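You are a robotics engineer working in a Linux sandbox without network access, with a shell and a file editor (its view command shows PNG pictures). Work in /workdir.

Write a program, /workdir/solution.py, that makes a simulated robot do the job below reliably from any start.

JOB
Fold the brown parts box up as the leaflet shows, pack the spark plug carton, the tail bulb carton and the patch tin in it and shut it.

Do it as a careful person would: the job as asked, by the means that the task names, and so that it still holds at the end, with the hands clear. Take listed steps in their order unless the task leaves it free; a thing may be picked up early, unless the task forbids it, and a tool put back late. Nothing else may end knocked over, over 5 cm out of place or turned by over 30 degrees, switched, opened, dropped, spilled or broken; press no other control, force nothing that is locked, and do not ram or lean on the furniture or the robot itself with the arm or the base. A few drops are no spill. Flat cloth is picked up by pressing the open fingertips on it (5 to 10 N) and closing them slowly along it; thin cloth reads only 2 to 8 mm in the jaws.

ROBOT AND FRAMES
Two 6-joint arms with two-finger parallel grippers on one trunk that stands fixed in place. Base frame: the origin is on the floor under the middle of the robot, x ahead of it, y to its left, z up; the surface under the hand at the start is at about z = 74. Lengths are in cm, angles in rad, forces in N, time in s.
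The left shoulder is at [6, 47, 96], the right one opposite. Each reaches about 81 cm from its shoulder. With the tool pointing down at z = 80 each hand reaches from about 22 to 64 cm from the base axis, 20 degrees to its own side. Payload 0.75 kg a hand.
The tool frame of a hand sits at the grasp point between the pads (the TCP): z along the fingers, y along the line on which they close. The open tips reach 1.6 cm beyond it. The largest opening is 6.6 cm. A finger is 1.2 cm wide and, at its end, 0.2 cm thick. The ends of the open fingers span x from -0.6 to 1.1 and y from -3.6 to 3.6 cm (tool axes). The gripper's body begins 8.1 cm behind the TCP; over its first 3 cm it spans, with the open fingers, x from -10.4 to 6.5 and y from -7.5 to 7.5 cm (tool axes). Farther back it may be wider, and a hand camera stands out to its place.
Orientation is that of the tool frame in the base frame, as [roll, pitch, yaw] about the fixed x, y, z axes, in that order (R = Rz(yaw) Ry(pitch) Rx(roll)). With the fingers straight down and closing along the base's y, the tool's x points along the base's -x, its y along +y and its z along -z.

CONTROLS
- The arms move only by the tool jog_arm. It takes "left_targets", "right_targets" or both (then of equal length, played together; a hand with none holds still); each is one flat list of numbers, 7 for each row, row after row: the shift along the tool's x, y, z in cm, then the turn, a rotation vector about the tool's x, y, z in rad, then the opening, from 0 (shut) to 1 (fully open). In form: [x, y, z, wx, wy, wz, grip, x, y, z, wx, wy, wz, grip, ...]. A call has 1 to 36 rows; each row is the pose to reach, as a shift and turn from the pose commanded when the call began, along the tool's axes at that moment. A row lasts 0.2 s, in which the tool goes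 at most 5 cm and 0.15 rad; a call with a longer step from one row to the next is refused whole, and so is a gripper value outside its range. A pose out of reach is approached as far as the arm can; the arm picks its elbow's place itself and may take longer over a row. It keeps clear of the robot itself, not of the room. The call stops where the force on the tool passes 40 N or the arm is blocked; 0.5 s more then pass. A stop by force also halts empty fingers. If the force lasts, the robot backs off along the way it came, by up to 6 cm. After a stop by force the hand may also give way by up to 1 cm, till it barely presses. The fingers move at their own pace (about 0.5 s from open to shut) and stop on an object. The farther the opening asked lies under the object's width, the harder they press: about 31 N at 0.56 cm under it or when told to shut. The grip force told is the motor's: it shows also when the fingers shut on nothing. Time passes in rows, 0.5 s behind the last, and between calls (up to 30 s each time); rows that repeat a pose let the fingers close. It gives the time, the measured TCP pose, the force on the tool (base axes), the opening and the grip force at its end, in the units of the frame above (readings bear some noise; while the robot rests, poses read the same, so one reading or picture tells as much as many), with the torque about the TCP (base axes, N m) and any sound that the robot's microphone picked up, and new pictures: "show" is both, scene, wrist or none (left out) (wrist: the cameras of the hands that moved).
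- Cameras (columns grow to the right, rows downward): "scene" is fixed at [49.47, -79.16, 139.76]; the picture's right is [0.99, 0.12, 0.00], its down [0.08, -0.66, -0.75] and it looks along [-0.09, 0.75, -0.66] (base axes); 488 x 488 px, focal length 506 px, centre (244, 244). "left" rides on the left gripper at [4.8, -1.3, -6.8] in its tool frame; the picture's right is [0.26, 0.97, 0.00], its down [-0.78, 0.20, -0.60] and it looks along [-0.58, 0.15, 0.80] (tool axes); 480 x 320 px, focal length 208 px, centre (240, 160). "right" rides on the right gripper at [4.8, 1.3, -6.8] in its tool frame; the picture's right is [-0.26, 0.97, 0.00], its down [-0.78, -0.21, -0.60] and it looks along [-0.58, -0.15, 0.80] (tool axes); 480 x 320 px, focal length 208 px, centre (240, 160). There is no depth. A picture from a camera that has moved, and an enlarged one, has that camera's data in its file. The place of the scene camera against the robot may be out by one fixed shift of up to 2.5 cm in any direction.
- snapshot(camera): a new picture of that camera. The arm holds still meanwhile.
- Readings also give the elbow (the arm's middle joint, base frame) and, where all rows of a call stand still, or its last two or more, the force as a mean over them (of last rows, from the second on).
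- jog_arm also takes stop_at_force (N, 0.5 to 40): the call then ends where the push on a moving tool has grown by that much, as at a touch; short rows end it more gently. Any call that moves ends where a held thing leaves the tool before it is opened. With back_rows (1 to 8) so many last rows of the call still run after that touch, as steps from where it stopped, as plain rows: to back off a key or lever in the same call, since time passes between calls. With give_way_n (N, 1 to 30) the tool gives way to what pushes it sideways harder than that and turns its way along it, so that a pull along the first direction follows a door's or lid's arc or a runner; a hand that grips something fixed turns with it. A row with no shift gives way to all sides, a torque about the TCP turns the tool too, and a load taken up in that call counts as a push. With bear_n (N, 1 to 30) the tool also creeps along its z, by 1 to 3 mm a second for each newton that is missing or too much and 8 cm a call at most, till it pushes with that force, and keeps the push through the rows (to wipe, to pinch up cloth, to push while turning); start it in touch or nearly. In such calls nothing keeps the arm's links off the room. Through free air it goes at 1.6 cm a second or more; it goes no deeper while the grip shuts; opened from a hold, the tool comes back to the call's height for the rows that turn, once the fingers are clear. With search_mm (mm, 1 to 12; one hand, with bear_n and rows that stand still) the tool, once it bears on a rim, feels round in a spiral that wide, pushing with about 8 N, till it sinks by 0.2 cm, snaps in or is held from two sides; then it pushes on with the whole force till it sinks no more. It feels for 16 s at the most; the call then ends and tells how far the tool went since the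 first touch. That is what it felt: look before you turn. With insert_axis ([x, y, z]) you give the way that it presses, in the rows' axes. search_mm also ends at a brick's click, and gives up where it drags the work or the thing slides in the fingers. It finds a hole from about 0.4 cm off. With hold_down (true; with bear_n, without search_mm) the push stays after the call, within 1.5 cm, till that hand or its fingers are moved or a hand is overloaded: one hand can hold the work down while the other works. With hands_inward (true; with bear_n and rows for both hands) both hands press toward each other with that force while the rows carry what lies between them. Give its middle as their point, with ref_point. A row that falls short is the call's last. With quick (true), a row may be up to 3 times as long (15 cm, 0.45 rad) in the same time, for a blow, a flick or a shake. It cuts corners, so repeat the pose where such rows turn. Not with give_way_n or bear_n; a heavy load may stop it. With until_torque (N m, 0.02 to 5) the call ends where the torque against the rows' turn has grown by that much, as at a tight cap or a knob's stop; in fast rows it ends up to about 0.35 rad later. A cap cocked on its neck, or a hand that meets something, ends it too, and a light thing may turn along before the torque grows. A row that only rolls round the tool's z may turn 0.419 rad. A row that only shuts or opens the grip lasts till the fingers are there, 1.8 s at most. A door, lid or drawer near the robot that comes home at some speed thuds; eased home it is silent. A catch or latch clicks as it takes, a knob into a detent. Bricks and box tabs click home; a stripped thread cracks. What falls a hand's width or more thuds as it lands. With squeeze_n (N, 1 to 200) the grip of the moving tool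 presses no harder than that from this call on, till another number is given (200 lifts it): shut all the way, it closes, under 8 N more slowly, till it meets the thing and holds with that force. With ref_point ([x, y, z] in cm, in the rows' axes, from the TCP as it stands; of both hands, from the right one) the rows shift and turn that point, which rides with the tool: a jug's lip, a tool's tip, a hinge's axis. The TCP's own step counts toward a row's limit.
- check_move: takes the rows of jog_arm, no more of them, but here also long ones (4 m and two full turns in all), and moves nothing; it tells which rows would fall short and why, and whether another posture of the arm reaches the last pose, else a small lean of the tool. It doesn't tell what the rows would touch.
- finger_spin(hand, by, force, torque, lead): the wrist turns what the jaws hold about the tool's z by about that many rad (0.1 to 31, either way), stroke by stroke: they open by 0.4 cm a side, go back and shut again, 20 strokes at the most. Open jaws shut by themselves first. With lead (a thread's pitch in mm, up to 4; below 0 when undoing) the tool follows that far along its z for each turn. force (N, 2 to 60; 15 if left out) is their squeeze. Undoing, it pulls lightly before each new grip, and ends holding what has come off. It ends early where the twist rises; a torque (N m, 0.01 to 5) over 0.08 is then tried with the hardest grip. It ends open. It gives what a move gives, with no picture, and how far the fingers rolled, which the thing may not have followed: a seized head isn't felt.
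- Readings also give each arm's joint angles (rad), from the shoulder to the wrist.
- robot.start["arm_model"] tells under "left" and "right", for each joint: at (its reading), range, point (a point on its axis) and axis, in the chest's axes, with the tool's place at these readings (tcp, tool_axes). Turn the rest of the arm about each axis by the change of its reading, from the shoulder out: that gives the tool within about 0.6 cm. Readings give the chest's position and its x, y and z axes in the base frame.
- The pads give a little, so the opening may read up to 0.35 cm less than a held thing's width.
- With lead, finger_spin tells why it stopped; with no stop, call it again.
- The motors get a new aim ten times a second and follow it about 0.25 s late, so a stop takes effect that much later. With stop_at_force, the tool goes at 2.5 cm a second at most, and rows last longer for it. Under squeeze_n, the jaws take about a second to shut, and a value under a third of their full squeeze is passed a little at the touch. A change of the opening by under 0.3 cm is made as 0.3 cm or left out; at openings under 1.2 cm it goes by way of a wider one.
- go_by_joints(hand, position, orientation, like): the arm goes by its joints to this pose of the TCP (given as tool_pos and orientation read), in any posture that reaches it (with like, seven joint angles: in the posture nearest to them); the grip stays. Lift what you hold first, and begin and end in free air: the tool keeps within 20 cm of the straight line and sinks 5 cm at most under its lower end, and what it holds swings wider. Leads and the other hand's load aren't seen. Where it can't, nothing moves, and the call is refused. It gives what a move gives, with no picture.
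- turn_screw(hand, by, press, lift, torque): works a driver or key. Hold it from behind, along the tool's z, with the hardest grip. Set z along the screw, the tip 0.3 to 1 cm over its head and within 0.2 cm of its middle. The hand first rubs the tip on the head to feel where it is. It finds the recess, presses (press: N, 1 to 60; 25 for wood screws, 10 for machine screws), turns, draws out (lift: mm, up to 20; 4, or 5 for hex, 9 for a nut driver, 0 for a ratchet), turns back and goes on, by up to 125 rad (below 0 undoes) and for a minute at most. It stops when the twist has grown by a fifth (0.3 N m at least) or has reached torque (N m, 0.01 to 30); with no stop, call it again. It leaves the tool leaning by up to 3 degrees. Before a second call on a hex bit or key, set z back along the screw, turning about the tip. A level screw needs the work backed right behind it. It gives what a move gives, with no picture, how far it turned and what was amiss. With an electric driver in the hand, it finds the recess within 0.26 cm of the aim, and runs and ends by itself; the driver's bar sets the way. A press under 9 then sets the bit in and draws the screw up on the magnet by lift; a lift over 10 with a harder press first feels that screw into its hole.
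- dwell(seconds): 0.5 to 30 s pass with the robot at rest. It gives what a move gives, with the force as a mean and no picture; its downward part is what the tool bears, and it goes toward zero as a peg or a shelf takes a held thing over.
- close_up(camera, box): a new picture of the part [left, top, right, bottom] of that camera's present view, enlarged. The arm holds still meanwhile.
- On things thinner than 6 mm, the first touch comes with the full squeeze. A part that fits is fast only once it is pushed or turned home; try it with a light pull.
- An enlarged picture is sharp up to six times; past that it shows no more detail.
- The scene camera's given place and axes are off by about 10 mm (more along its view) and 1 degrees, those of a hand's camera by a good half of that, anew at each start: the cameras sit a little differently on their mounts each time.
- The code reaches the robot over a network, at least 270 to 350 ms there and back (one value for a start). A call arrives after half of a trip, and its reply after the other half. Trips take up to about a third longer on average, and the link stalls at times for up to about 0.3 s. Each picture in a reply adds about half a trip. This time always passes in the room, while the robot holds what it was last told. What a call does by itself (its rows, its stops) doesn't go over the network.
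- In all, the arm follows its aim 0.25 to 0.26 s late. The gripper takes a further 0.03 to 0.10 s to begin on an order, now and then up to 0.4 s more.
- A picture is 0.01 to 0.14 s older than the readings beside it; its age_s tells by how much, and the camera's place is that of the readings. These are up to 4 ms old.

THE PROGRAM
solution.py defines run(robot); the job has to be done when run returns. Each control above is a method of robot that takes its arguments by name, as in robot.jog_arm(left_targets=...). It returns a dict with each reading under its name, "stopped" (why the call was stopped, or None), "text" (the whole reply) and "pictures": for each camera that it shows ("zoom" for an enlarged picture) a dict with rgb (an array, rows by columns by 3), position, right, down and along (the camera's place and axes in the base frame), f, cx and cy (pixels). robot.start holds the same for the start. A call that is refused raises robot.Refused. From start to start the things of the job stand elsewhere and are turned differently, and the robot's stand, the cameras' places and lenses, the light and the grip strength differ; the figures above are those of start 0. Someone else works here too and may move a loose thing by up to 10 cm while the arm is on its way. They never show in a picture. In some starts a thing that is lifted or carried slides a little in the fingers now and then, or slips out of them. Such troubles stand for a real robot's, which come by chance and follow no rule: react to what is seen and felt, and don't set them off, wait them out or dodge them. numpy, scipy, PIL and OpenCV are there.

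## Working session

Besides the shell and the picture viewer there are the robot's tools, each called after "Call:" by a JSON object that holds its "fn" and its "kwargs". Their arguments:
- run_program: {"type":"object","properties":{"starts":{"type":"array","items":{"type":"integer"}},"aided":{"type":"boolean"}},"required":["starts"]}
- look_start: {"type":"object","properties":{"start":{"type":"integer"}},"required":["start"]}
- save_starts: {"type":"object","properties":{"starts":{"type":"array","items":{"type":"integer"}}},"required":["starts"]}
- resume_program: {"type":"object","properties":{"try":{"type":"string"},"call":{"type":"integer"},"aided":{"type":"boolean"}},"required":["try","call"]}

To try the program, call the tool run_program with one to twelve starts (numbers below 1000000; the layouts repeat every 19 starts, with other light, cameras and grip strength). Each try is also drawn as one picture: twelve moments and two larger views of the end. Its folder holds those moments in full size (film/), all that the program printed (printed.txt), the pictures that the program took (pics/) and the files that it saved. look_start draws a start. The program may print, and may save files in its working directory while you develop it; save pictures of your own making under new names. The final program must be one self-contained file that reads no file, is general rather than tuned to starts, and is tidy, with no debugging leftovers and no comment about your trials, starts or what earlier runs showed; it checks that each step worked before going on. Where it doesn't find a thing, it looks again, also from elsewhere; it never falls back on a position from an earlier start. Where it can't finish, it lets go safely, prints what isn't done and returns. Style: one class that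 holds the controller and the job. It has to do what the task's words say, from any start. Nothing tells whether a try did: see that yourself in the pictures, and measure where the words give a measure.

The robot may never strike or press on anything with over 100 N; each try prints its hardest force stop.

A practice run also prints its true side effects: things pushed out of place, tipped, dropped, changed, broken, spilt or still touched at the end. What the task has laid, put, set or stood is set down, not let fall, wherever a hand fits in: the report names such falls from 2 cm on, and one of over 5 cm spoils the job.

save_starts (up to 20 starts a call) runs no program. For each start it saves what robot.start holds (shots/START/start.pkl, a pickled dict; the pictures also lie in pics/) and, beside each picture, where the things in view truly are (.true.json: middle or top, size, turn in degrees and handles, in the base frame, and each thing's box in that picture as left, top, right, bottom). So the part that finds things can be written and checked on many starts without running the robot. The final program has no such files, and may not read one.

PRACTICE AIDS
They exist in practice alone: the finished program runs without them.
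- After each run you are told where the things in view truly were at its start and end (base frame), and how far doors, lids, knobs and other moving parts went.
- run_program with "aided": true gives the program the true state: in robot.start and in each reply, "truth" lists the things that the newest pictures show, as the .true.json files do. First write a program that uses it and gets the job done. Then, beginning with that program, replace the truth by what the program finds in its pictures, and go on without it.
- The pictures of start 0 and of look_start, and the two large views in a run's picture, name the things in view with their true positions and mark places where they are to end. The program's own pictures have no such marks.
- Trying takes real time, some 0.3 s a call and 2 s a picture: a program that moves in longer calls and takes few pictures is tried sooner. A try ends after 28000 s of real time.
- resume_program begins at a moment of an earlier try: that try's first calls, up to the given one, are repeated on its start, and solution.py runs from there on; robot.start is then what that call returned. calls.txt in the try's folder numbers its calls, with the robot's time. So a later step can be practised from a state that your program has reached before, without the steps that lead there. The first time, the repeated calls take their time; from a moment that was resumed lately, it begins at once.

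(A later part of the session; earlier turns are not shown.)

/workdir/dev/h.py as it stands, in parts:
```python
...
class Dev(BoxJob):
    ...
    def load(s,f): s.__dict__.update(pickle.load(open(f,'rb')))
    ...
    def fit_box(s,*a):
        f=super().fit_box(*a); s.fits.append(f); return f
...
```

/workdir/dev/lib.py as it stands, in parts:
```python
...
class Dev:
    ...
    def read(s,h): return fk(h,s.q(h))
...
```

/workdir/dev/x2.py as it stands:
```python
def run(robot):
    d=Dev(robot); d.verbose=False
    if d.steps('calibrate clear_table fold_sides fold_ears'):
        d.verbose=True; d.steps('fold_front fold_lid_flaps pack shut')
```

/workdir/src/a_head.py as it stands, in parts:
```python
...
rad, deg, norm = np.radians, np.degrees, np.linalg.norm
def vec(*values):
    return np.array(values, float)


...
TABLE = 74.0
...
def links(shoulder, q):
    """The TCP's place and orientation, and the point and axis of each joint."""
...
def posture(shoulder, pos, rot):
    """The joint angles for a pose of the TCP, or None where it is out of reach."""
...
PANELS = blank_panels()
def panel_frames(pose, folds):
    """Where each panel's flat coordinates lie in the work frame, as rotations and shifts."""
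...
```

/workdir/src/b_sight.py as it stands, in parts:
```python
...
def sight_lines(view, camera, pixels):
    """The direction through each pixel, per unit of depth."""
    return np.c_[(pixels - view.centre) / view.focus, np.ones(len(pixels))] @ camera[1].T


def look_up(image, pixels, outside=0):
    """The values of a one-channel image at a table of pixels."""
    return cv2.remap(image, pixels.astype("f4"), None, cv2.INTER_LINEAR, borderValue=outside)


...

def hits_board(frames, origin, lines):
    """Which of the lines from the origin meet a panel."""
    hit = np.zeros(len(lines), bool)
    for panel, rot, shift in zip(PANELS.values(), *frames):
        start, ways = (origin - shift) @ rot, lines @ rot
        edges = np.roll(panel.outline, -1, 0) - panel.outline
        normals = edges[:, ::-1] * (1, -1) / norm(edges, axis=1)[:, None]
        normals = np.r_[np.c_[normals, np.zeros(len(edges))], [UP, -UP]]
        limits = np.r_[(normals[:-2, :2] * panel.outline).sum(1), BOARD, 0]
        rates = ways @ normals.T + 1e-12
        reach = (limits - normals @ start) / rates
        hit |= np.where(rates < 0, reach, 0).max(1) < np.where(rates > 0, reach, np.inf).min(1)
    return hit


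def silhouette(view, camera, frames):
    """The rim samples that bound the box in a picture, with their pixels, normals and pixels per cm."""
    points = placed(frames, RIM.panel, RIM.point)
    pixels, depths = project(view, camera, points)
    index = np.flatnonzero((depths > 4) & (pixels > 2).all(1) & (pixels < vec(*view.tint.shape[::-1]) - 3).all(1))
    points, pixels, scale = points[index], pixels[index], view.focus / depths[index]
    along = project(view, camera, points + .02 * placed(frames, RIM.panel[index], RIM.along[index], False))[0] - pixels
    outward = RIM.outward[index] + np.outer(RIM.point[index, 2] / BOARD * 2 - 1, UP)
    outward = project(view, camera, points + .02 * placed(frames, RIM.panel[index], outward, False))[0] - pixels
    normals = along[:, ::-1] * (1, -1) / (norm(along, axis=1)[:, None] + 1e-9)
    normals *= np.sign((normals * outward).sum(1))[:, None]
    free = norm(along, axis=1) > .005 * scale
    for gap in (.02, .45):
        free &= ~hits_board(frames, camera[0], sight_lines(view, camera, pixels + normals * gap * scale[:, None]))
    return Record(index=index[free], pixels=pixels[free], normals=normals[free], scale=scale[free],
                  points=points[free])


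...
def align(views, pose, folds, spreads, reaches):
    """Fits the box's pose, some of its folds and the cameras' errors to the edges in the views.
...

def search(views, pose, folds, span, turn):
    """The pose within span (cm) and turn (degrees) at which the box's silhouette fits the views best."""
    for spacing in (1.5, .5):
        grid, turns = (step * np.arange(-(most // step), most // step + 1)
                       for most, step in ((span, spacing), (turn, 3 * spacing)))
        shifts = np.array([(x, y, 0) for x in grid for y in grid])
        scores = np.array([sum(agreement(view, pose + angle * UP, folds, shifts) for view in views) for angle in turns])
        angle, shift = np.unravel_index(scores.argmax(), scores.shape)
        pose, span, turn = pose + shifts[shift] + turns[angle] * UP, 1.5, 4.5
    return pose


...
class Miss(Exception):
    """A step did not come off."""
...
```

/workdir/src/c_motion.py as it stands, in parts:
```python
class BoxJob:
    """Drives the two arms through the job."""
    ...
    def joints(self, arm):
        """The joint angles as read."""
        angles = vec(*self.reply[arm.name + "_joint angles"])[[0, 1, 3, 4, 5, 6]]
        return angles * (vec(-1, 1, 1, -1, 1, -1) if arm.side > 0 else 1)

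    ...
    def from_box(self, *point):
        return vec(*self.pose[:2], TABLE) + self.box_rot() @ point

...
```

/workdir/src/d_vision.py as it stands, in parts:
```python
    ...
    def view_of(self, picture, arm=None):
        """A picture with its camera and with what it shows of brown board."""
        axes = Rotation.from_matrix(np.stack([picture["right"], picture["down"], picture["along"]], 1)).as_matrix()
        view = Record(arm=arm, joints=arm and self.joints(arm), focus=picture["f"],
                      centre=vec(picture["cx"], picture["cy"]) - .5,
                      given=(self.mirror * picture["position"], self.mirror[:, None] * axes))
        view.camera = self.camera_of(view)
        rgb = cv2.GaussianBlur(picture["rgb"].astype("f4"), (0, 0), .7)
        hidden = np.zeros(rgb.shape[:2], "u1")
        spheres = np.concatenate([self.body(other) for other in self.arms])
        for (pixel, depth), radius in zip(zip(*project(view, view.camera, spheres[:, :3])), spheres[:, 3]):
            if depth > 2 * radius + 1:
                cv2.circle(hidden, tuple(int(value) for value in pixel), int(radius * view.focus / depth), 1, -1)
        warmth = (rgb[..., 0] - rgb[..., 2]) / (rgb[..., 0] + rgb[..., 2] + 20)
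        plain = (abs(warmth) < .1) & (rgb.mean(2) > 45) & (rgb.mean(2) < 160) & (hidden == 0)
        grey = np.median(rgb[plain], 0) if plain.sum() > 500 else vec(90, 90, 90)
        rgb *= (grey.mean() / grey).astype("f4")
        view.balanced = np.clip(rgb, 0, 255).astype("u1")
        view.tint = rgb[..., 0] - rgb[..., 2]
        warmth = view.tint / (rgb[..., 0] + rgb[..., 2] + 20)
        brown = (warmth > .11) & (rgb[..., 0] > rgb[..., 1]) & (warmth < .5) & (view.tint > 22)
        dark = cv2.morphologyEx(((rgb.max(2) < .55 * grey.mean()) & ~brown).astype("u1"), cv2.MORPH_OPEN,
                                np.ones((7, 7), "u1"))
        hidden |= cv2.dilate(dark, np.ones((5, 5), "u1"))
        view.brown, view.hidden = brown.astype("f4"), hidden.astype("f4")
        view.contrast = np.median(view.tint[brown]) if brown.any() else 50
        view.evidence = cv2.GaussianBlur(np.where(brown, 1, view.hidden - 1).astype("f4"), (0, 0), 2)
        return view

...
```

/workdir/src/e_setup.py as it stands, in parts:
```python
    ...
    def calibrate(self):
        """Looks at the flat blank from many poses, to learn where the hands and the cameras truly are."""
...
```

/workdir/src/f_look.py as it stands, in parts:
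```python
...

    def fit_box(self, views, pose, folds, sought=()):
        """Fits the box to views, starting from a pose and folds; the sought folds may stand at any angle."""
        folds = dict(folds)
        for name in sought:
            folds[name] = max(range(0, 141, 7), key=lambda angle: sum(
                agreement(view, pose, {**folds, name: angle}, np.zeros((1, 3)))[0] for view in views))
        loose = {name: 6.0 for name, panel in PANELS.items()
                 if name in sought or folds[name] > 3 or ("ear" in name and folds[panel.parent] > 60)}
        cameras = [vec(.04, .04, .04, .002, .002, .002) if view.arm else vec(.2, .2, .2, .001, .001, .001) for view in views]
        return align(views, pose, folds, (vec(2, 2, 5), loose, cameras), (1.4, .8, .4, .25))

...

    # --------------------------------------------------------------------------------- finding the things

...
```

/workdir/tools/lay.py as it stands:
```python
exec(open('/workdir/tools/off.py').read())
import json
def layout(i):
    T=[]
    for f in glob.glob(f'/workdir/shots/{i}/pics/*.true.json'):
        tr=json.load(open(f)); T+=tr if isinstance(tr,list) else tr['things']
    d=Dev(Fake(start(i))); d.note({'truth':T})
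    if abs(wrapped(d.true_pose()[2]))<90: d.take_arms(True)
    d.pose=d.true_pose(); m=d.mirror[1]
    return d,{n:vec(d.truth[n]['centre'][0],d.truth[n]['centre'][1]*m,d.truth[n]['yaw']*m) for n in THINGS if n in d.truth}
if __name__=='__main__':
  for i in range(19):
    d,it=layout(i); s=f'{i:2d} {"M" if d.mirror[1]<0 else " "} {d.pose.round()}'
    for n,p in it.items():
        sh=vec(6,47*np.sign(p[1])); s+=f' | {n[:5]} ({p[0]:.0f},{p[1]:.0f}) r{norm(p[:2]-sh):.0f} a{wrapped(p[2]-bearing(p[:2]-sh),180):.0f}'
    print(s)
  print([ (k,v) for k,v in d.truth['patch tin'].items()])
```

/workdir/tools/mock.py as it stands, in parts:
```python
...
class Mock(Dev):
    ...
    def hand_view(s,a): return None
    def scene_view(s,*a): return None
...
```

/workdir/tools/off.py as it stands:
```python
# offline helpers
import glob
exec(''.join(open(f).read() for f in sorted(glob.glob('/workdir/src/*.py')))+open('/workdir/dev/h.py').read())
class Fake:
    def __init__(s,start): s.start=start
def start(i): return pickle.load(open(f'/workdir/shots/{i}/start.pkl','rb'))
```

View /tmp/m1.png

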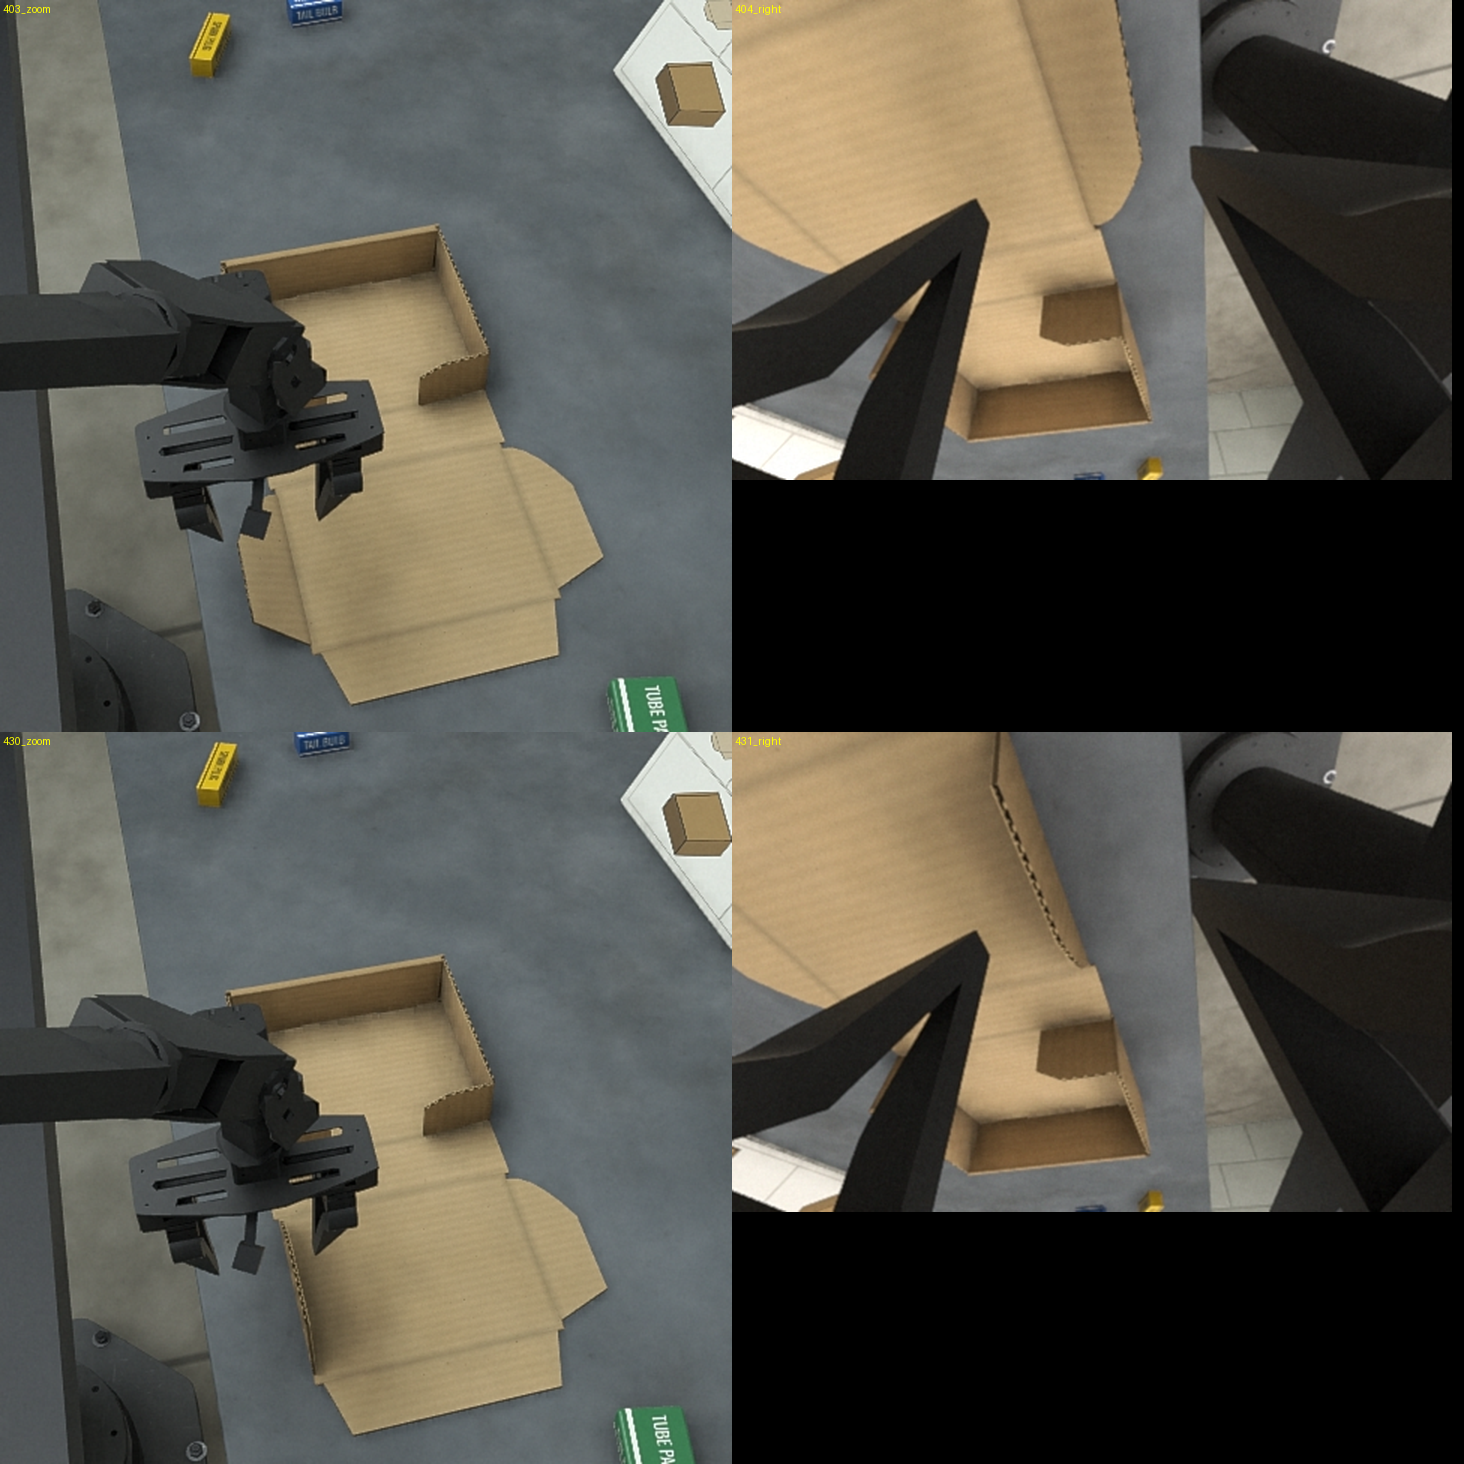

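```bash
cd /workdir; ls runs/077_start11 | head -30; head -c 600 runs/077_start11/calls.txt; echo; sed -n '400,406p' runs/077_start11/calls.txt | cut -c1-300; cat runs/077_start11/pics/404_right.json; echo; cat runs/077_start11/pics/403_zoom.json; ls tools; ls runs | tail -20
```

```text
calibrate.pkl
calls.txt
clear_table.pkl
film
film.png
fold_ears.pkl
fold_front.pkl
fold_lid_flaps.pkl
fold_sides.pkl
pack.pkl
pics
printed.txt
solution.py
1 4.0 s jog_arm
2 4.3 s snapshot
3 8.6 s close_up
4 9.7 s close_up
5 10.4 s close_up
6 14.6 s jog_arm
7 15.0 s snapshot
8 19.2 s jog_arm
9 19.6 s snapshot
10 22.7 s jog_arm
11 23.0 s snapshot
12 29.6 s jog_arm
13 29.9 s snapshot
14 33.1 s jog_arm
15 33.5 s snapshot
16 37.8 s jog_arm
17 38.2 s snapshot
18 41.2 s jog_arm
19 41.6 s snapshot
20 46.4 s jog_arm
21 50.3 s jog_arm
22 50.7 s snapshot
23 54.9 s jog_arm
24 55.3 s snapshot
25 58.4 s jog_arm
26 58.7 s snapshot
27 63.2 s jog_arm
28 63.5 s snapshot
29 68.0 s jog_arm
30 68.3 s snapshot
31 71.4 s jog_arm
32 71.8 s snapshot
33 76.1 s jog_arm
34
400 982.3 s jog_arm
401 987.2 s dwell
402 992.9 s jog_arm
403 994.8 s jog_arm
404 995.2 s close_up
405 995.8 s snapshot
406 999.2 s jog_arm
{"position": [30.71, -27.04, 89.98], "right": [-0.9645, 0.2633, -0.0167], "down": [0.1848, 0.7192, 0.6698], "along": [0.1884, 0.643, -0.7423], "f": 208.4, "cx": 240.0, "cy": 160.0, "age_s": 0.03}
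{"position": [28.66, -67.12, 153.94], "right": [0.9683, -0.2498, 0.0], "down": [-0.1869, -0.7246, -0.6634], "along": [0.1657, 0.6423, -0.7483], "f": 794.2, "cx": 250.2, "cy": 209.8, "age_s": 0.021}c1.py
c2.py
fit1.py
fit2.py
fit3.py
fit4.py
fit5.py
geom.py
it1.py
it2.py
last.sh
lay.py
mk.sh
mock.py
mont.py
off.py
post.py
r1.py
r2.py
r3.py
r4.py
r5.py
rect.py
t1.py
t2.py
t3.py
t4.py
t5.py
top.py
065_start11
066_start11
067_start11
068_start11
069_start11
070_start11
071_start0
071_start11
071_start2
072_start0
072_start11
073_start0
073_start11
074_start11
075_start11
076_start11
077_start0
077_start11
077_start2
077_start5
```

```bash
cd /workdir; cat tools/mock.py; du -sh runs; df -h /workdir | tail -1
```

```text
_n=__name__; __name__='x'
exec(open('/workdir/tools/lay.py').read())
class MockRobot:
    class Refused(Exception): pass
    def __init__(s,st):
        s.start=st; s.r={k:v for k,v in st.items() if k!='pictures'}; s.warn=[]; s.where=''; s.cmd={}; s.t=0
        for h in('left','right'):
            now=links(s.sh(h),s.q(h)); s.cmd[h]=(now.pos,now.rot)
    def sh(s,h): return vec(6,47 if h=='left' else -47,96)
    def sg(s,h): return vec(-1,1,1,-1,1,-1) if h=='left' else np.ones(6)
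    def q(s,h): return vec(*s.r[h+'_joint angles'])[[0,1,3,4,5,6]]*s.sg(h)
    def jog_arm(s,**k):
        s.r=dict(s.r)
        for h in s.cmd:
            if h+'_targets' not in k: continue
            rows=np.array(k[h+'_targets']).reshape(-1,7); p,R=s.cmd[h]; q0=s.q(h); assert len(rows)<=36
            for r in rows:
                P,Q=p+R@r[:3],R@rotation(r[3:6]); q=posture(s.sh(h),P,Q)
                if q is None: s.warn.append((s.where,h,'unreach',P.round())); continue
                if abs(q-q0).max()>.4 or q[4]<.22 or q[2]<.7 or q[1]>1.15: s.warn.append((s.where,h,P.round(),q.round(2),round(abs(q-q0).max(),2)))
                q0=q
            s.cmd[h]=(P,Q); q=(q0+JOINT_SAG*own_weight(links(s.sh(h),q0)))*s.sg(h); s.r[h+'_joint angles']=[q[0],q[1],0,*q[2:]]; s.r[h+'_width']=r[6]*6.6; s.r[h+'_force']=[0,0,20]; s.r[h+'_ft_torque']=[0,0,0]
        s.t+=len(rows)*.2+.9; s.r.update(text='',stopped=None,clock=s.t); return s.r
    def dwell(s,seconds): s.t+=seconds; return s.r
class Mock(Dev):
    verbose=False; inhand=.25
    def say(s,*a): pass
    def save(s,n): pass
    def zoom(s,*a,**k): pass
    def look(s,*a,**k): s.looks+=1; s.use_aim=True; return 0
    def seat_tabs(s,p): s.clicks-=0; super().seat_tabs(p); s.folds.update(front=90); return True
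    def lift_lid(s,p): super().lift_lid(p); s.folds['back']=15
    def tuck(s,p): super().tuck(p); s.folds['lid']=84
    def press_lid(s): super().press_lid(); s.folds['lid']=90
    looks=0
    def raise_front(s,p): super().raise_front(p); s.folds['front']=35
    def hand_view(s,a): return None
    def scene_view(s,*a): return None
    def spot(s,name,*a,**k): return s.mockplaces[name]
    def settle(s,a): pass
    def opening(s,a): return max(s.inhand,s.reply[a.name+'_width'])
    def bend(s,plane,*a,**k): r=super().bend(plane,*a,**k); s.folds[plane.name]=.62*r-4; s.carried_log.append((plane.name,round(r))); return r
    def carry(s,name,*a,**k):
        s.inhand=THINGS[name].size[1]; s.use_aim=True; r=BoxJob.carry(s,name,*a,**k); s.inhand=.25; s.mockplaces[name]=s.places[name]; s.carried_log.append((name[:5],r,None if s.places[name] is None else s.places[name].round())); return r
    def toe_at(s,plane,toe):
        v=super().toe_at(plane,toe); return vec(v[0],max(v[1],-.08))
    def measured(s,a): return Record(**{**vars(super().measured(a)),**(dict(pos=a.aim.pos,rot=a.aim.rot) if hasattr(a,'aim') and s.use_aim else {})})
    use_aim=False
def mock(i,names,cls=Mock):
    d0,it=layout(i); rb=MockRobot(start(i)); d=cls(rb); d.carried_log=[]
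    d.move_both([d.swing(a,d.rest_way(a),9) for a in d.arms],step=4,turn=.14)
    if d0.mirror[1]<0: d.take_arms(True)
    d.pose=d0.pose; d.mockplaces=dict(it); d.places=dict(it)
    for n in names.split():
        rb.where=n
        if not d.steps(n): break
    seen=set(); w=[x for x in rb.warn if x[:2] not in seen and not seen.add(x[:2])]
    print(i,'t=%.0f'%rb.t,'calls',d.n,'looks',d.looks,len(rb.warn),w,d.carried_log if '-c' in sys.argv else '')
if _n=='__main__':
    for i in eval(sys.argv[1]): mock(i,sys.argv[2])
582M	runs
/dev/vda        252G  2.0G   80G   3% /
```

```bash
cd /workdir; awk '{print $4}' runs/077_start11/calls.txt | sort | uniq -c; wc -l runs/077_start11/calls.txt; grep -n "saved\|== " runs/077_start11/printed.txt; tail -5 runs/077_start11/calls.txt; sed -n '50,62p' runs/077_start11/calls.txt; cat tools/lay.py | head -40
```

```text
     64 close_up
     30 dwell
    488 jog_arm
     84 snapshot
666 runs/077_start11/calls.txt
1:  0 ==  calibrate t=0
5:saved calibrate at call 38
6: 38 ==  clear_table t=85
13:saved clear_table at call 55
14: 55 ==  fold_sides t=122
35:saved fold_sides at call 206
36:206 ==  fold_ears t=508
43:saved fold_ears at call 270
44:270 ==  fold_front t=684
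71:saved fold_front at call 325
72:325 ==  fold_lid_flaps t=804
186:saved fold_lid_flaps at call 517
187:517 ==  pack t=1290
202:saved pack at call 581
203:581 ==  shut t=1430
662 1609.5 s snapshot
663 1617.3 s close_up
664 1623.1 s jog_arm
665 1626.1 s jog_arm
666 1626.5 s close_up
50 109.9 s jog_arm
51 114.6 s jog_arm
52 115.9 s jog_arm
53 118.1 s jog_arm
54 120.0 s jog_arm
55 122.3 s jog_arm
56 126.8 s jog_arm
57 128.4 s jog_arm
58 129.7 s jog_arm
59 131.8 s jog_arm
60 135.9 s jog_arm
61 137.6 s jog_arm
62 138.8 s jog_arm
exec(open('/workdir/tools/off.py').read())
import json
def layout(i):
    T=[]
    for f in glob.glob(f'/workdir/shots/{i}/pics/*.true.json'):
        tr=json.load(open(f)); T+=tr if isinstance(tr,list) else tr['things']
    d=Dev(Fake(start(i))); d.note({'truth':T})
    if abs(wrapped(d.true_pose()[2]))<90: d.take_arms(True)
    d.pose=d.true_pose(); m=d.mirror[1]
    return d,{n:vec(d.truth[n]['centre'][0],d.truth[n]['centre'][1]*m,d.truth[n]['yaw']*m) for n in THINGS if n in d.truth}
if __name__=='__main__':
  for i in range(19):
    d,it=layout(i); s=f'{i:2d} {"M" if d.mirror[1]<0 else " "} {d.pose.round()}'
    for n,p in it.items():
        sh=vec(6,47*np.sign(p[1])); s+=f' | {n[:5]} ({p[0]:.0f},{p[1]:.0f}) r{norm(p[:2]-sh):.0f} a{wrapped(p[2]-bearing(p[:2]-sh),180):.0f}'
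    print(s)
  print([ (k,v) for k,v in d.truth['patch tin'].items()])
```

```bash
cd /workdir; cat tools/off.py; cat > tools/ds.py <<'EOF'
# dataset of looks from a run folder
exec(open('/workdir/tools/off.py').read())
import json,re
from PIL import Image
SH={'ns':'near side','fs':'far side','nfe':'near front ear','nbe':'near back ear','ffe':'far front ear','fbe':'far back ear','nw':'near wing','fw':'far wing'}
def pic(f):
    j=json.load(open(f[:-4]+'.json')); j={k:(np.array(v) if isinstance(v,list) else v) for k,v in j.items()}; j['rgb']=np.array(Image.open(f).convert('RGB')); return j
def looks(run):
    R='/workdir/runs/'+run; st=start(int(run.split('start')[1])%19 if 0 else int(run.split('start')[1])); d=Dev(Fake(st)); 
    raw=BoxJob(Fake(st)); d.load(R+'/calibrate.pkl'); base=dict(d.reply); m=d.mirror
    mount={}
    for arm in d.arms:
        d.reply=st; q=d.joints(arm); rd=links(arm.shoulder,q); p=st['pictures'][arm.name]
        ax=Rotation.from_matrix(np.stack([p['right'],p['down'],p['along']],1)).as_matrix()
        mount[arm.name]=((m*p['position']-rd.pos)@rd.rot, rd.rot.T@(m[:,None]*ax))
    calls=[(int(l.split()[0]),l.split()[3]) for l in open(R+'/calls.txt') if l.split()[3] in('snapshot','close_up')]
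    files=sorted(f for f in glob.glob(R+'/pics/*.png') if not os.path.basename(f).startswith('000'))
    assert len(files)==len(calls),(len(files),len(calls))
    at={c[0]:f for c,f in zip(calls,files)}; prev=dict.fromkeys(PANELS,0.); ppose=None
    for l in open(R+'/printed.txt'):
        g=re.match(r"\s*(\d+) look (\(.*?\)) moved .*?pose \[(.*?)\] err \[(.*?)\]",l)
        if not g: continue
        n=int(g[1]); pose=vec(*g[3].split()); est=dict.fromkeys(PANELS,0.); tru=dict(est)
        for k,a,b in re.findall(r"(\w+)=(-?\d+)/(-?\d+)",l): est[SH.get(k,k)]=float(a); tru[SH.get(k,k)]=float(b)
        while n in at and not(at[n].endswith('zoom.png') and n-1 not in at) and n-1 in at: n-=1
        if n+1 in at and at[n].endswith('zoom.png') and not at[n+1].endswith(('zoom.png','scene.png')):
            p=pic(at[n+1]); name=at[n+1].split('_')[-1][:-4]; arm=next(a for a in d.arms if a.name==name)
            ax=m[:,None]*Rotation.from_matrix(np.stack([p['right'],p['down'],p['along']],1)).as_matrix()
            rot=ax@mount[name][1].T; pos=m*p['position']-rot@mount[name][0]; q=posture(arm.shoulder,pos,rot)
            if q is not None:
                q=q*(vec(-1,1,1,-1,1,-1) if arm.side>0 else 1); d.reply=dict(base); d.reply[name+'_joint angles']=[q[0],q[1],0,*q[2:]]; d.reply[name+'_width']=6.6
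                yield Record(d=d,n=int(g[1]),run=run,sought=eval(g[2]),pose=pose,ppose=pose if ppose is None or norm(pose-ppose)>3 else ppose,est=est,true=tru,prev=prev,files=(at[n],at[n+1]),views=[d.view_of(pic(at[n])),d.view_of(p,arm)])
        prev=tru; ppose=pose
if __name__=='__main__':
    for r in ('077_start11','077_start0','077_start2','077_start5'):
        for L in looks(r): print(r,L.n,L.sought,[(round(L.est[s]),round(L.true[s])) for s in L.sought],os.path.basename(L.files[1]))
EOF
python3 tools/ds.py | awk 'NR%6==0' | head -40
```

```text
# offline helpers
import glob
exec(''.join(open(f).read() for f in sorted(glob.glob('/workdir/src/*.py')))+open('/workdir/dev/h.py').read())
class Fake:
    def __init__(s,start): s.start=start
def start(i): return pickle.load(open(f'/workdir/shots/{i}/start.pkl','rb'))
077_start11 110 ('near side',) [(89, 80)] 139_left.png
077_start11 173 ('far side',) [(51, 50)] 210_left.png
077_start11 236 ('far front ear',) [(0, 0)] 279_left.png
077_start11 297 () [] 344_left.png
077_start11 369 ('near wing',) [(42, 41)] 420_right.png
077_start11 424 ('far wing',) [(12, 44)] 478_right.png
077_start11 492 ('far wing',) [(96, 94)] 549_right.png
077_start11 556 () [] 615_left.png
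077_start11 628 ('lid',) [(58, 59)] 689_left.png
077_start0 111 () [] 135_left.png
077_start0 170 ('near side',) [(86, 86)] 203_left.png
077_start0 239 ('far side',) [(25, 26)] 278_left.png
077_start0 307 () [] 352_left.png
077_start2 91 () [] 115_right.png
077_start2 148 ('near side',) [(55, 54)] 182_right.png
077_start2 212 ('far side',) [(15, 14)] 252_right.png
077_start2 271 () [] 316_right.png
077_start5 114 ('near side',) [(0, 0)] 139_left.png
```

```bash
cd /workdir; python3 - <<'EOF'
import re
s=open('src/b_sight.py').read()
s=s.replace('''def hits_board(frames, origin, lines):
    """Which of the lines from the origin meet a panel."""
    hit = np.zeros(len(lines), bool)
''','''def board_depths(frames, origin, lines):
    """How far each of the lines from the origin goes until it meets a panel."""
    depths = np.full(len(lines), np.inf)
''').replace('''        hit |= np.where(rates < 0, reach, 0).max(1) < np.where(rates > 0, reach, np.inf).min(1)
    return hit
''','''        entry = np.where(rates < 0, reach, 0).max(1)
        depths = np.where(entry < np.where(rates > 0, reach, np.inf).min(1), np.minimum(depths, entry), depths)
    return depths
''').replace('''def silhouette(view, camera, frames):
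    """The rim samples that bound the box in a picture, with their pixels, normals and pixels per cm."""''','''def silhouette(view, camera, frames, inner=False):
    """The rim samples that bound the box in a picture, with their pixels, normals and pixels per cm.
    The inner ones stand out against farther parts of the box instead."""''').replace('''    free = norm(along, axis=1) > .005 * scale
    for gap in (.02, .45):
        free &= ~hits_board(frames, camera[0], sight_lines(view, camera, pixels + normals * gap * scale[:, None]))
''','''    beyond = np.min([board_depths(frames, camera[0], sight_lines(view, camera, pixels + normals * gap * scale[:, None]))
                     for gap in (.02, .45)], 0) - depths[index]
    free = (norm(along, axis=1) > .005 * scale) & (beyond > 1.2) & (np.isfinite(beyond) == inner)
''').replace('''def search(views''','''def support(view, camera, frames):
    """How many more of the box's edges are borne out by a picture than not."""
    score = 0
    for inner in (False, True):
        rim = silhouette(view, camera, frames, inner)
        if len(rim.index):
            line = rim.pixels[:, None] + (rim.normals * rim.scale[:, None])[:, None] * np.linspace(-.24, .24, 7)[:, None]
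            light, brown, hidden = look_up(view.light, line), look_up(view.brown, line), look_up(view.hidden, line, 1)
            edge = (np.ptp(light, 1) / .12).clip(0, 2) - 1 if inner else 2 * (brown[:, 0] - brown[:, -1]).clip(0) - 1
            score += edge @ (hidden.max(1) < .1)
    return score


def search(views''')
open('src/b_sight.py','w').write(s)
s=open('src/d_vision.py').read()
s=s.replace('''        view.tint = rgb[..., 0] - rgb[..., 2]
''','''        view.tint, view.light = rgb[..., 0] - rgb[..., 2], np.log(rgb[..., 0] + 10)
''')
open('src/d_vision.py','w').write(s)
EOF
cat > tools/v1.py <<'EOF'
_n=__name__; __name__='x'
exec(open('/workdir/tools/ds.py').read())
def seek(L,name):
    d=L.d; folds={**L.true,name:L.prev[name]}
    f=BoxJob.fit_box(d,L.views,L.ppose,folds)
    A=np.arange(-45,141,3)
    S=np.array([[support(v,c,panel_frames(f.pose,{**f.folds,name:a})) for v,c in zip(L.views,f.cameras)] for a in A])
    return A,S
for r in sys.argv[1:]:
    for L in looks(r):
        for name in L.sought:
            t=time.time(); A,S=seek(L,name); T=S.sum(1); b=T.argmax(); far=abs(A-A[b])>12
            print(r,L.n,name,'true',L.true[name],'old',L.est[name],'new',A[b],'each',A[S.argmax(0)],'margin %.0f'%(T[b]-T[far].max()),'at',A[far][T[far].argmax()],'%.1fs'%(time.time()-t),'***' if abs(A[b]-L.true[name])>4 else '',flush=True)
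EOF
(python3 tools/v1.py 077_start11 077_start5 > /tmp/v1a.txt &) ; python3 tools/v1.py 077_start0 077_start2 > /tmp/v1b.txt; sleep 20; cat /tmp/v1a.txt /tmp/v1b.txt | cut -c5-
```

```text
start11 71 near side true 0.0 old 0.0 new -3 each [0 6] margin 73 at 12 4.5s 
start11 82 near side true 21.0 old 21.0 new 18 each [18  6] margin 24 at 3 3.7s 
start11 92 near side true 34.0 old 34.0 new 33 each [33 33] margin 113 at -24 4.6s 
start11 101 near side true 51.0 old 51.0 new 51 each [51 51] margin 156 at 78 4.3s 
start11 110 near side true 80.0 old 89.0 new 81 each [81 78] margin 138 at 96 4.2s 
start11 124 far side true 0.0 old 0.0 new 3 each [ 3 15] margin 6 at 18 3.8s 
start11 141 far side true 16.0 old 18.0 new 18 each [18 15] margin 103 at 33 3.5s 
start11 153 far side true 27.0 old 26.0 new 21 each [21 15] margin 74 at 6 3.8s ***
start11 163 far side true 35.0 old 35.0 new 33 each [21 33] margin 47 at 18 3.8s 
start11 173 far side true 50.0 old 51.0 new 51 each [51 48] margin 96 at -27 3.8s 
start11 185 far side true 80.0 old 80.0 new 78 each [78 81] margin 77 at -42 4.1s 
start11 196 far side true 84.0 old 86.0 new 84 each [84 84] margin 82 at -45 4.2s 
start11 206 far side true 88.0 old 89.0 new 87 each [87 84] margin 101 at 108 4.2s 
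start11 225 near front ear true 0.0 old 0.0 new 0 each [  0 102] margin 17 at 135 3.7s 
start11 236 far front ear true 0.0 old 0.0 new -12 each [-12 -12] margin 52 at 135 3.7s ***
start11 252 near back ear true 0.0 old 0.0 new 0 each [  0 -45] margin 37 at 138 4.2s 
start11 261 far back ear true 0.0 old 0.0 new -12 each [-12 -12] margin 58 at 18 4.3s ***
start11 275 inner true 0.0 old 0.0 new 0 each [ 0 15] margin 57 at 15 3.6s 
start11 286 inner true 9.0 old 18.0 new 3 each [3 3] margin 85 at 66 3.2s ***
start11 310 front true 33.0 old 34.0 new 30 each [48 30] margin 5 at 45 3.9s 
start11 339 near wing true 0.0 old 0.0 new 0 each [-3  0] margin 28 at 15 4.2s 
start11 354 near wing true 29.0 old 0.0 new 27 each [27 27] margin 41 at -27 4.7s 
start11 369 near wing true 41.0 old 42.0 new 42 each [42 42] margin 45 at -39 4.9s 
start11 379 near wing true 90.0 old 140.0 new 87 each [87 78] margin 40 at 138 5.2s 
start11 382 far wing true 0.0 old 0.0 new -3 each [-3 12] margin 11 at 12 4.3s 
start11 396 far wing true 19.0 old 0.0 new 9 each [18  6] margin 20 at 24 4.6s ***
start11 405 far wing true 38.0 old 0.0 new 36 each [36 27] margin 40 at 21 4.9s 
start11 415 far wing true 44.0 old 0.0 new 42 each [42 42] margin 42 at -15 4.7s 
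start11 424 far wing true 44.0 old 12.0 new 42 each [42 42] margin 43 at -15 4.8s 
start11 434 far wing true 44.0 old 9.0 new 45 each [45 42] margin 47 at 30 4.8s 
start11 445 far wing true 45.0 old 6.0 new 48 each [48 42] margin 48 at 33 4.8s 
start11 461 far wing true 42.0 old 47.0 new 42 each [42 42] margin 49 at -33 4.0s 
start11 482 far wing true 88.0 old 89.0 new 90 each [90 87] margin 46 at 111 4.7s 
start11 492 far wing true 94.0 old 96.0 new 93 each [96 93] margin 42 at 111 3.1s 
start11 495 flap true 0.0 old 4.0 new -3 each [-6 12] margin 41 at 12 2.1s 
start11 508 flap true 26.0 old 21.0 new 15 each [24 15] margin 15 at 30 2.4s ***
start11 517 flap true 46.0 old 45.0 new 36 each [36 33] margin 21 at 21 2.4s ***
start11 599 back true 0.0 old 0.0 new 0 each [0 0] margin 114 at -15 2.1s 
start0 115 near side true 0.0 old 0.0 new 6 each [0 6] margin 38 at 21 3.6s ***
start0 128 near side true 19.0 old 20.0 new 18 each [18  9] margin 106 at 3 3.6s 
start0 139 near side true 31.0 old 30.0 new 30 each [18 30] margin 49 at 15 3.8s 
start0 150 near side true 44.0 old 44.0 new 45 each [42 45] margin 115 at -9 3.8s 
start0 160 near side true 78.0 old 77.0 new 78 each [75 78] margin 154 at 99 3.6s 
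start0 170 near side true 86.0 old 86.0 new 84 each [84 84] margin 115 at 102 3.8s 
start0 180 near side true 92.0 old 91.0 new 90 each [90 78] margin 58 at 105 3.8s 
start0 196 far side true 0.0 old 0.0 new 3 each [ 3 15] margin 73 at 18 3.8s 
start0 212 far side true 0.0 old 0.0 new 3 each [ 3 12] margin 70 at 18 3.5s 
start0 228 far side true 15.0 old 16.0 new 15 each [ 6 15] margin 81 at 0 4.3s 
start0 239 far side true 26.0 old 25.0 new 9 each [27 12] margin 13 at 27 3.9s ***
start0 249 far side true 41.0 old 42.0 new 39 each [42 39] margin 41 at -15 4.0s 
start0 259 far side true 79.0 old 80.0 new 78 each [78 81] margin 64 at 63 3.6s 
start0 285 far side true 84.0 old 81.0 new 81 each [81 84] margin 68 at 63 3.5s 
start0 294 far side true 89.0 old 89.0 new 87 each [75 87] margin 11 at 72 4.0s 
start0 314 near front ear true -36.0 old 4.0 new 108 each [-45 108] margin 1 at -45 4.0s ***
start0 323 near front ear true -37.0 old 105.0 new -36 each [-45 -36] margin 17 at 111 3.3s 
start0 331 far front ear true 0.0 old 0.0 new -15 each [-12 -18] margin 30 at 21 4.8s ***
start0 348 near back ear true 0.0 old 0.0 new -36 each [-36 -45] margin 25 at 138 4.4s ***
start2 95 near side true 0.0 old 0.0 new -3 each [-3  6] margin 73 at -45 4.0s 
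start2 105 near side true 0.0 old 0.0 new 0 each [-3  6] margin 75 at -45 4.0s 
start2 116 near side true 15.0 old 15.0 new 12 each [12  9] margin 108 at -3 4.3s 
start2 127 near side true 28.0 old 28.0 new 27 each [27 27] margin 116 at -12 4.0s 
start2 137 near side true 40.0 old 40.0 new 39 each [39 39] margin 129 at -30 4.5s 
start2 148 near side true 54.0 old 55.0 new 54 each [54 54] margin 112 at 39 3.6s 
start2 159 near side true 68.0 old 69.0 new 69 each [63 69] margin 108 at 84 4.6s 
start2 169 near side true 82.0 old 119.0 new 81 each [63 81] margin 80 at 63 4.2s 
start2 198 far side true 0.0 old 0.0 new 0 each [ 0 12] margin 61 at 15 3.2s 
start2 212 far side true 14.0 old 15.0 new 15 each [15 15] margin 75 at 30 3.5s 
start2 222 far side true 32.0 old 33.0 new 33 each [39 12] margin 77 at 15 3.6s 
start2 232 far side true 52.0 old 51.0 new 51 each [39 51] margin 35 at 36 3.7s 
start2 241 far side true 79.0 old 80.0 new 78 each [78 78] margin 73 at -6 3.3s 
start2 250 far side true 85.0 old 85.0 new 84 each [84 84] margin 92 at -12 3.8s 
start2 260 far side true 88.0 old 89.0 new 87 each [87 87] margin 130 at -18 3.4s 
start2 287 near front ear true 0.0 old 0.0 new -3 each [ -3 105] margin 15 at 81 3.3s 
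```

```bash
cd /workdir; python3 - <<'EOF'
s=open('src/b_sight.py').read()
s=s.replace('''def silhouette(view, camera, frames, inner=False):
    """The rim samples that bound the box in a picture, with their pixels, normals and pixels per cm.
    The inner ones stand out against farther parts of the box instead."""''','''def silhouette(view, camera, frames, whole=False):
    """The rim samples that bound the box in a picture, with their pixels, normals and pixels per cm.
    The whole of it includes the inner edges, which stand out against farther parts of the box."""''')
s=s.replace('''    free = (norm(along, axis=1) > .005 * scale) & (beyond > 1.2) & (np.isfinite(beyond) == inner)
    return Record(index=index[free], pixels=pixels[free], normals=normals[free], scale=scale[free],
                  points=points[free])''','''    free = (norm(along, axis=1) > .005 * scale) & (beyond > 1.2 if whole else np.isinf(beyond))
    return Record(index=index[free], pixels=pixels[free], normals=normals[free], scale=scale[free],
                  points=points[free], inner=np.isfinite(beyond[free]))''')
a=s.index('def support'); b=s.index('def search(views')
s=s[:a]+'''def support(views, cameras, pose, folds):
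    """How many more points of the box's edges are borne out by the views than not."""
    score, frames = 0, panel_frames(pose, folds)
    for view, camera in zip(views, cameras):
        rim = silhouette(view, camera, frames, whole=True)
        if len(rim.index):
            line = rim.pixels[:, None] + (rim.normals * rim.scale[:, None])[:, None] * np.linspace(-.24, .24, 7)[:, None]
            light, brown, hidden = look_up(view.light, line), look_up(view.brown, line), look_up(view.hidden, line, 1)
            edge = np.where(rim.inner, np.ptp(light, 1) / .24, brown[:, 0] - brown[:, -1]).clip(0, 1)
            score += (2 * edge - 1) @ (hidden.max(1) < .1)
    return score


'''+s[b:]
open('src/b_sight.py','w').write(s)
s=open('src/f_look.py').read()
a=s.index('    def fit_box'); b=s.index('    # --------------------------------------------------------------------------------- finding the things')
s=s[:a]+'''    def fit_box(self, views, pose, folds, sought=None):
        """Fits the box to views, starting from a pose and folds; the sought fold may stand at any angle."""
        loose = {name: 6.0 for name, panel in PANELS.items()
                 if name == sought or folds[name] > 3 or ("ear" in name and folds[panel.parent] > 60)}
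        cameras = [vec(.04, .04, .04, .002, .002, .002) if view.arm else vec(.2, .2, .2, .001, .001, .001) for view in views]
        fit = align(views, pose, folds, (vec(2, 2, 5), loose, cameras), (1.4, .8, .4, .25))
        if sought:
            folds = max(({**fit.folds, sought: angle} for angle in range(-40 if "ear" in sought else 0, 125, 4)),
                        key=lambda folds: support(views, fit.cameras, fit.pose, folds))
            fit = align(views, fit.pose, folds, (vec(2, 2, 5), loose, cameras), (.8, .4, .25))
        fit.support = support(views, fit.cameras, fit.pose, fit.folds)
        return fit

    def look(self, arm=None, sought=None, guesses=({},)):
        """Finds the box anew, with the scene camera and with a hand's camera, and tells how far it has moved.
        The guesses are the ways in which its folds may have changed."""
        views = [self.scene_view(self.from_box(0, 5, 3))] + [self.hand_view(arm) for arm in [arm] if arm]
        guesses = [{**self.folds, **guess} for guess in guesses]
        fit = max((self.fit_box(views, self.pose, folds, sought) for folds in guesses), key=lambda fit: fit.support)
        if fit.share < .75:
            wide = views + [self.scene_view(), *(self.hand_view(other) for other in self.arms if other is not arm)]
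            poses = [search(wide, self.pose, folds, 12, 30) for folds in guesses]
            views[0] = self.scene_view(vec(*poses[0][:2], TABLE + 3), 34)
            fit = max((self.fit_box(views, pose, folds, sought) for pose, folds in [(fit.pose, fit.folds), *zip(poses, guesses)]),
                      key=lambda fit: fit.support)
        if fit.share < .5:
            raise Miss("the box is not seen")
        moved = norm(fit.pose[:2] - self.pose[:2]) + 10 * abs(rad(fit.pose[2] - self.pose[2]))
        self.pose, self.folds = fit.pose, fit.folds
        return moved

'''+s[b:]
open('src/f_look.py','w').write(s)
EOF
cat > tools/v2.py <<'EOF'
_n=__name__; __name__='x'
exec(open('/workdir/tools/ds.py').read())
for r in sys.argv[1:]:
    for L in looks(r):
        name=L.sought[0] if L.sought else None
        t=time.time(); folds={**L.true,name:L.prev[name]} if name else L.true
        f=BoxJob.fit_box(L.d,L.views,L.ppose,folds,name)
        bad={n:(round(f.folds[n]),L.true[n]) for n in PANELS if abs(f.folds[n]-L.true[n])>3 and n!=name}
        print(r,L.n,name,*(('true',L.true[name],'old',L.est[name],'new %.0f +-%.1f'%(f.folds[name],f.fold_doubt[name]),'***' if abs(f.folds[name]-L.true[name])>3 else '') if name else ()),'share %.2f sup %d'%(f.share,f.support),(f.pose-L.pose).round(1),bad,'%.1fs'%(time.time()-t),flush=True)
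EOF
export OMP_NUM_THREADS=1 OPENBLAS_NUM_THREADS=1; (python3 tools/v2.py 077_start11 077_start5 > /tmp/v1a.txt &) ; python3 tools/v2.py 077_start0 077_start2 > /tmp/v1b.txt; sleep 30; cat /tmp/v1a.txt /tmp/v1b.txt | cut -c10- | grep "\*\*\*\|{'"; wc -l /tmp/v1?.txt; tail -n 3 /tmp/v1a.txt
```

```text
11 196 far side true 84.0 old 86.0 new 86 +-0.7  share 0.99 sup 284 [0.  0.1 0. ] {'far back ear': (-5, 0.0)} 1.1s
11 206 far side true 88.0 old 89.0 new 89 +-0.7  share 0.99 sup 288 [-0.  0.  0.] {'far back ear': (-11, 0.0)} 0.9s
11 219 None share 0.88 sup 165 [-0.1 -0.1  0.1] {'far front ear': (-12, 0.0), 'far back ear': (5, 0.0)} 0.2s
11 225 near front ear true 0.0 old 0.0 new -0 +-1.1  share 0.94 sup 221 [-0.  -0.1  0. ] {'far front ear': (-12, 0.0), 'far back ear': (-11, 0.0)} 1.2s
11 236 far front ear true 0.0 old 0.0 new -12 +-0.8 *** share 0.94 sup 233 [ 0. -0.  0.] {'far back ear': (-11, 0.0)} 1.4s
11 252 near back ear true 0.0 old 0.0 new 0 +-1.0  share 0.95 sup 148 [-0.  0. -0.] {'far back ear': (-10, 0.0)} 1.3s
11 261 far back ear true 0.0 old 0.0 new -11 +-0.8 *** share 0.98 sup 284 [-0. -0.  0.] {} 2.0s
11 286 inner true 9.0 old 18.0 new 4 +-4.5 *** share 1.00 sup 276 [-0.1 -0.  -0. ] {'top': (13, 8.0)} 1.4s
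11 310 front true 33.0 old 34.0 new 35 +-3.5  share 0.96 sup 177 [-0.1 -0.2  0.1] {'far back ear': (92, 86.0)} 1.4s
11 396 far wing true 19.0 old 0.0 new 12 +-3.7 *** share 0.99 sup 224 [ 0.  -0.  -0.1] {} 1.4s
11 508 flap true 26.0 old 21.0 new 21 +-3.3 *** share 0.97 sup 156 [ 0. -0.  0.] {'front': (94, 90.0)} 1.1s
11 517 flap true 46.0 old 45.0 new 41 +-2.9 *** share 0.95 sup 145 [0.1 0.2 0. ] {'front': (94, 90.0)} 1.3s
11 574 None share 0.94 sup 278 [ 0.1  0.1 -0.1] {'flap': (42, 46.0)} 0.4s
11 599 back true 0.0 old 0.0 new -1 +-1.0  share 0.98 sup 259 [0.  0.1 0.1] {'front': (93, 90.0)} 1.2s
11 610 back true 17.0 old 15.0 new 15 +-0.5  share 1.00 sup 174 [0.  0.  0.1] {'front': (94, 90.0)} 1.1s
11 617 back true 82.0 old 33.0 new 35 +-0.5 *** share 0.84 sup 241 [-0.  -0.1  0.1] {} 1.2s
11 637 None share 0.93 sup 270 [ 0.1  0.  -0.1] {'flap': (41, 37.0)} 0.4s
11 663 None share 0.96 sup 226 [0.3 0.1 0.7] {'lid': (58, 55.0)} 0.3s
0 170 near side true 86.0 old 86.0 new 86 +-0.7  share 0.98 sup 367 [-0.  0. -0.] {'near back ear': (-10, 0.0)} 1.1s
0 180 near side true 92.0 old 91.0 new 92 +-0.8  share 0.89 sup 289 [ 0.  -0.1 -0. ] {'near back ear': (6, 0.0)} 1.2s
0 196 far side true 0.0 old 0.0 new 2 +-1.4  share 0.97 sup 357 [-0.  -0.   0.1] {'near back ear': (8, 0.0)} 1.1s
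0 212 far side true 0.0 old 0.0 new 2 +-1.5  share 0.97 sup 360 [-0.  -0.   0.1] {'near back ear': (8, 0.0)} 1.1s
0 228 far side true 15.0 old 16.0 new 16 +-1.4  share 0.96 sup 340 [0. 0. 0.] {'near back ear': (7, 0.0)} 1.0s
0 239 far side true 26.0 old 25.0 new 21 +-2.0 *** share 0.93 sup 277 [-0.1  0.   0.1] {'near back ear': (9, 0.0)} 0.9s
0 249 far side true 41.0 old 42.0 new 41 +-1.4  share 0.95 sup 269 [-0.1  0.   0.1] {'near back ear': (8, 0.0)} 0.9s
0 259 far side true 79.0 old 80.0 new 79 +-1.0  share 0.96 sup 251 [0.  0.  0.1] {'near back ear': (9, 0.0)} 1.1s
0 281 None share 0.87 sup 172 [-0.1 -0.   0.2] {'near back ear': (5, 0.0), 'far back ear': (-7, 0.0)} 0.3s
0 285 far side true 84.0 old 81.0 new 80 +-1.2 *** share 0.95 sup 272 [-0.  -0.   0.1] {'near back ear': (9, 0.0), 'far front ear': (-5, 0.0), 'far back ear': (-5, 0.0)} 1.3s
0 294 far side true 89.0 old 89.0 new 84 +-3.0 *** share 0.88 sup 226 [-0.   0.   0.2] {'near back ear': (9, 0.0), 'far front ear': (-4, 0.0), 'far back ear': (5, 0.0)} 0.9s
0 314 near front ear true -36.0 old 4.0 new 108 +-6.0 *** share 0.80 sup 141 [-0.  -0.   0.3] {'near back ear': (8, 0.0), 'far front ear': (9, 0.0)} 1.3s
0 323 near front ear true -37.0 old 105.0 new -36 +-0.9  share 0.85 sup 164 [0.  0.  0.1] {'near back ear': (3, 0.0), 'far side': (82, 88.0), 'far back ear': (4, 0.0)} 1.3s
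0 331 far front ear true 0.0 old 0.0 new -15 +-1.2 *** share 0.86 sup 242 [-0.  0.  0.] {'near back ear': (6, 0.0)} 1.3s
0 348 near back ear true 0.0 old 0.0 new -35 +-1.3 *** share 0.89 sup 179 [-0.  0. -0.] {} 1.6s
2 250 far side true 85.0 old 85.0 new 86 +-0.8  share 1.00 sup 345 [ 0. -0.  0.] {'far front ear': (-5, 0.0), 'far back ear': (-5, 0.0)} 1.1s
2 260 far side true 88.0 old 89.0 new 89 +-0.7  share 0.99 sup 361 [-0. -0.  0.] {'far front ear': (-14, 0.0), 'far back ear': (-15, 0.0)} 1.2s
   62 /tmp/v1a.txt
   47 /tmp/v1b.txt
  109 total
077_start5 110 None share 0.94 sup 189 [0.  0.  0.1] {} 0.2s
077_start5 114 near side true 0.0 old 0.0 new 1 +-1.8  share 0.99 sup 317 [ 0.  -0.1 -0. ] {} 1.2s
077_start5 123 near side true 20.0 old 18.0 new 17 +-1.8  share 0.99 sup 282 [-0.   0.1 -0. ] {} 1.2s
```

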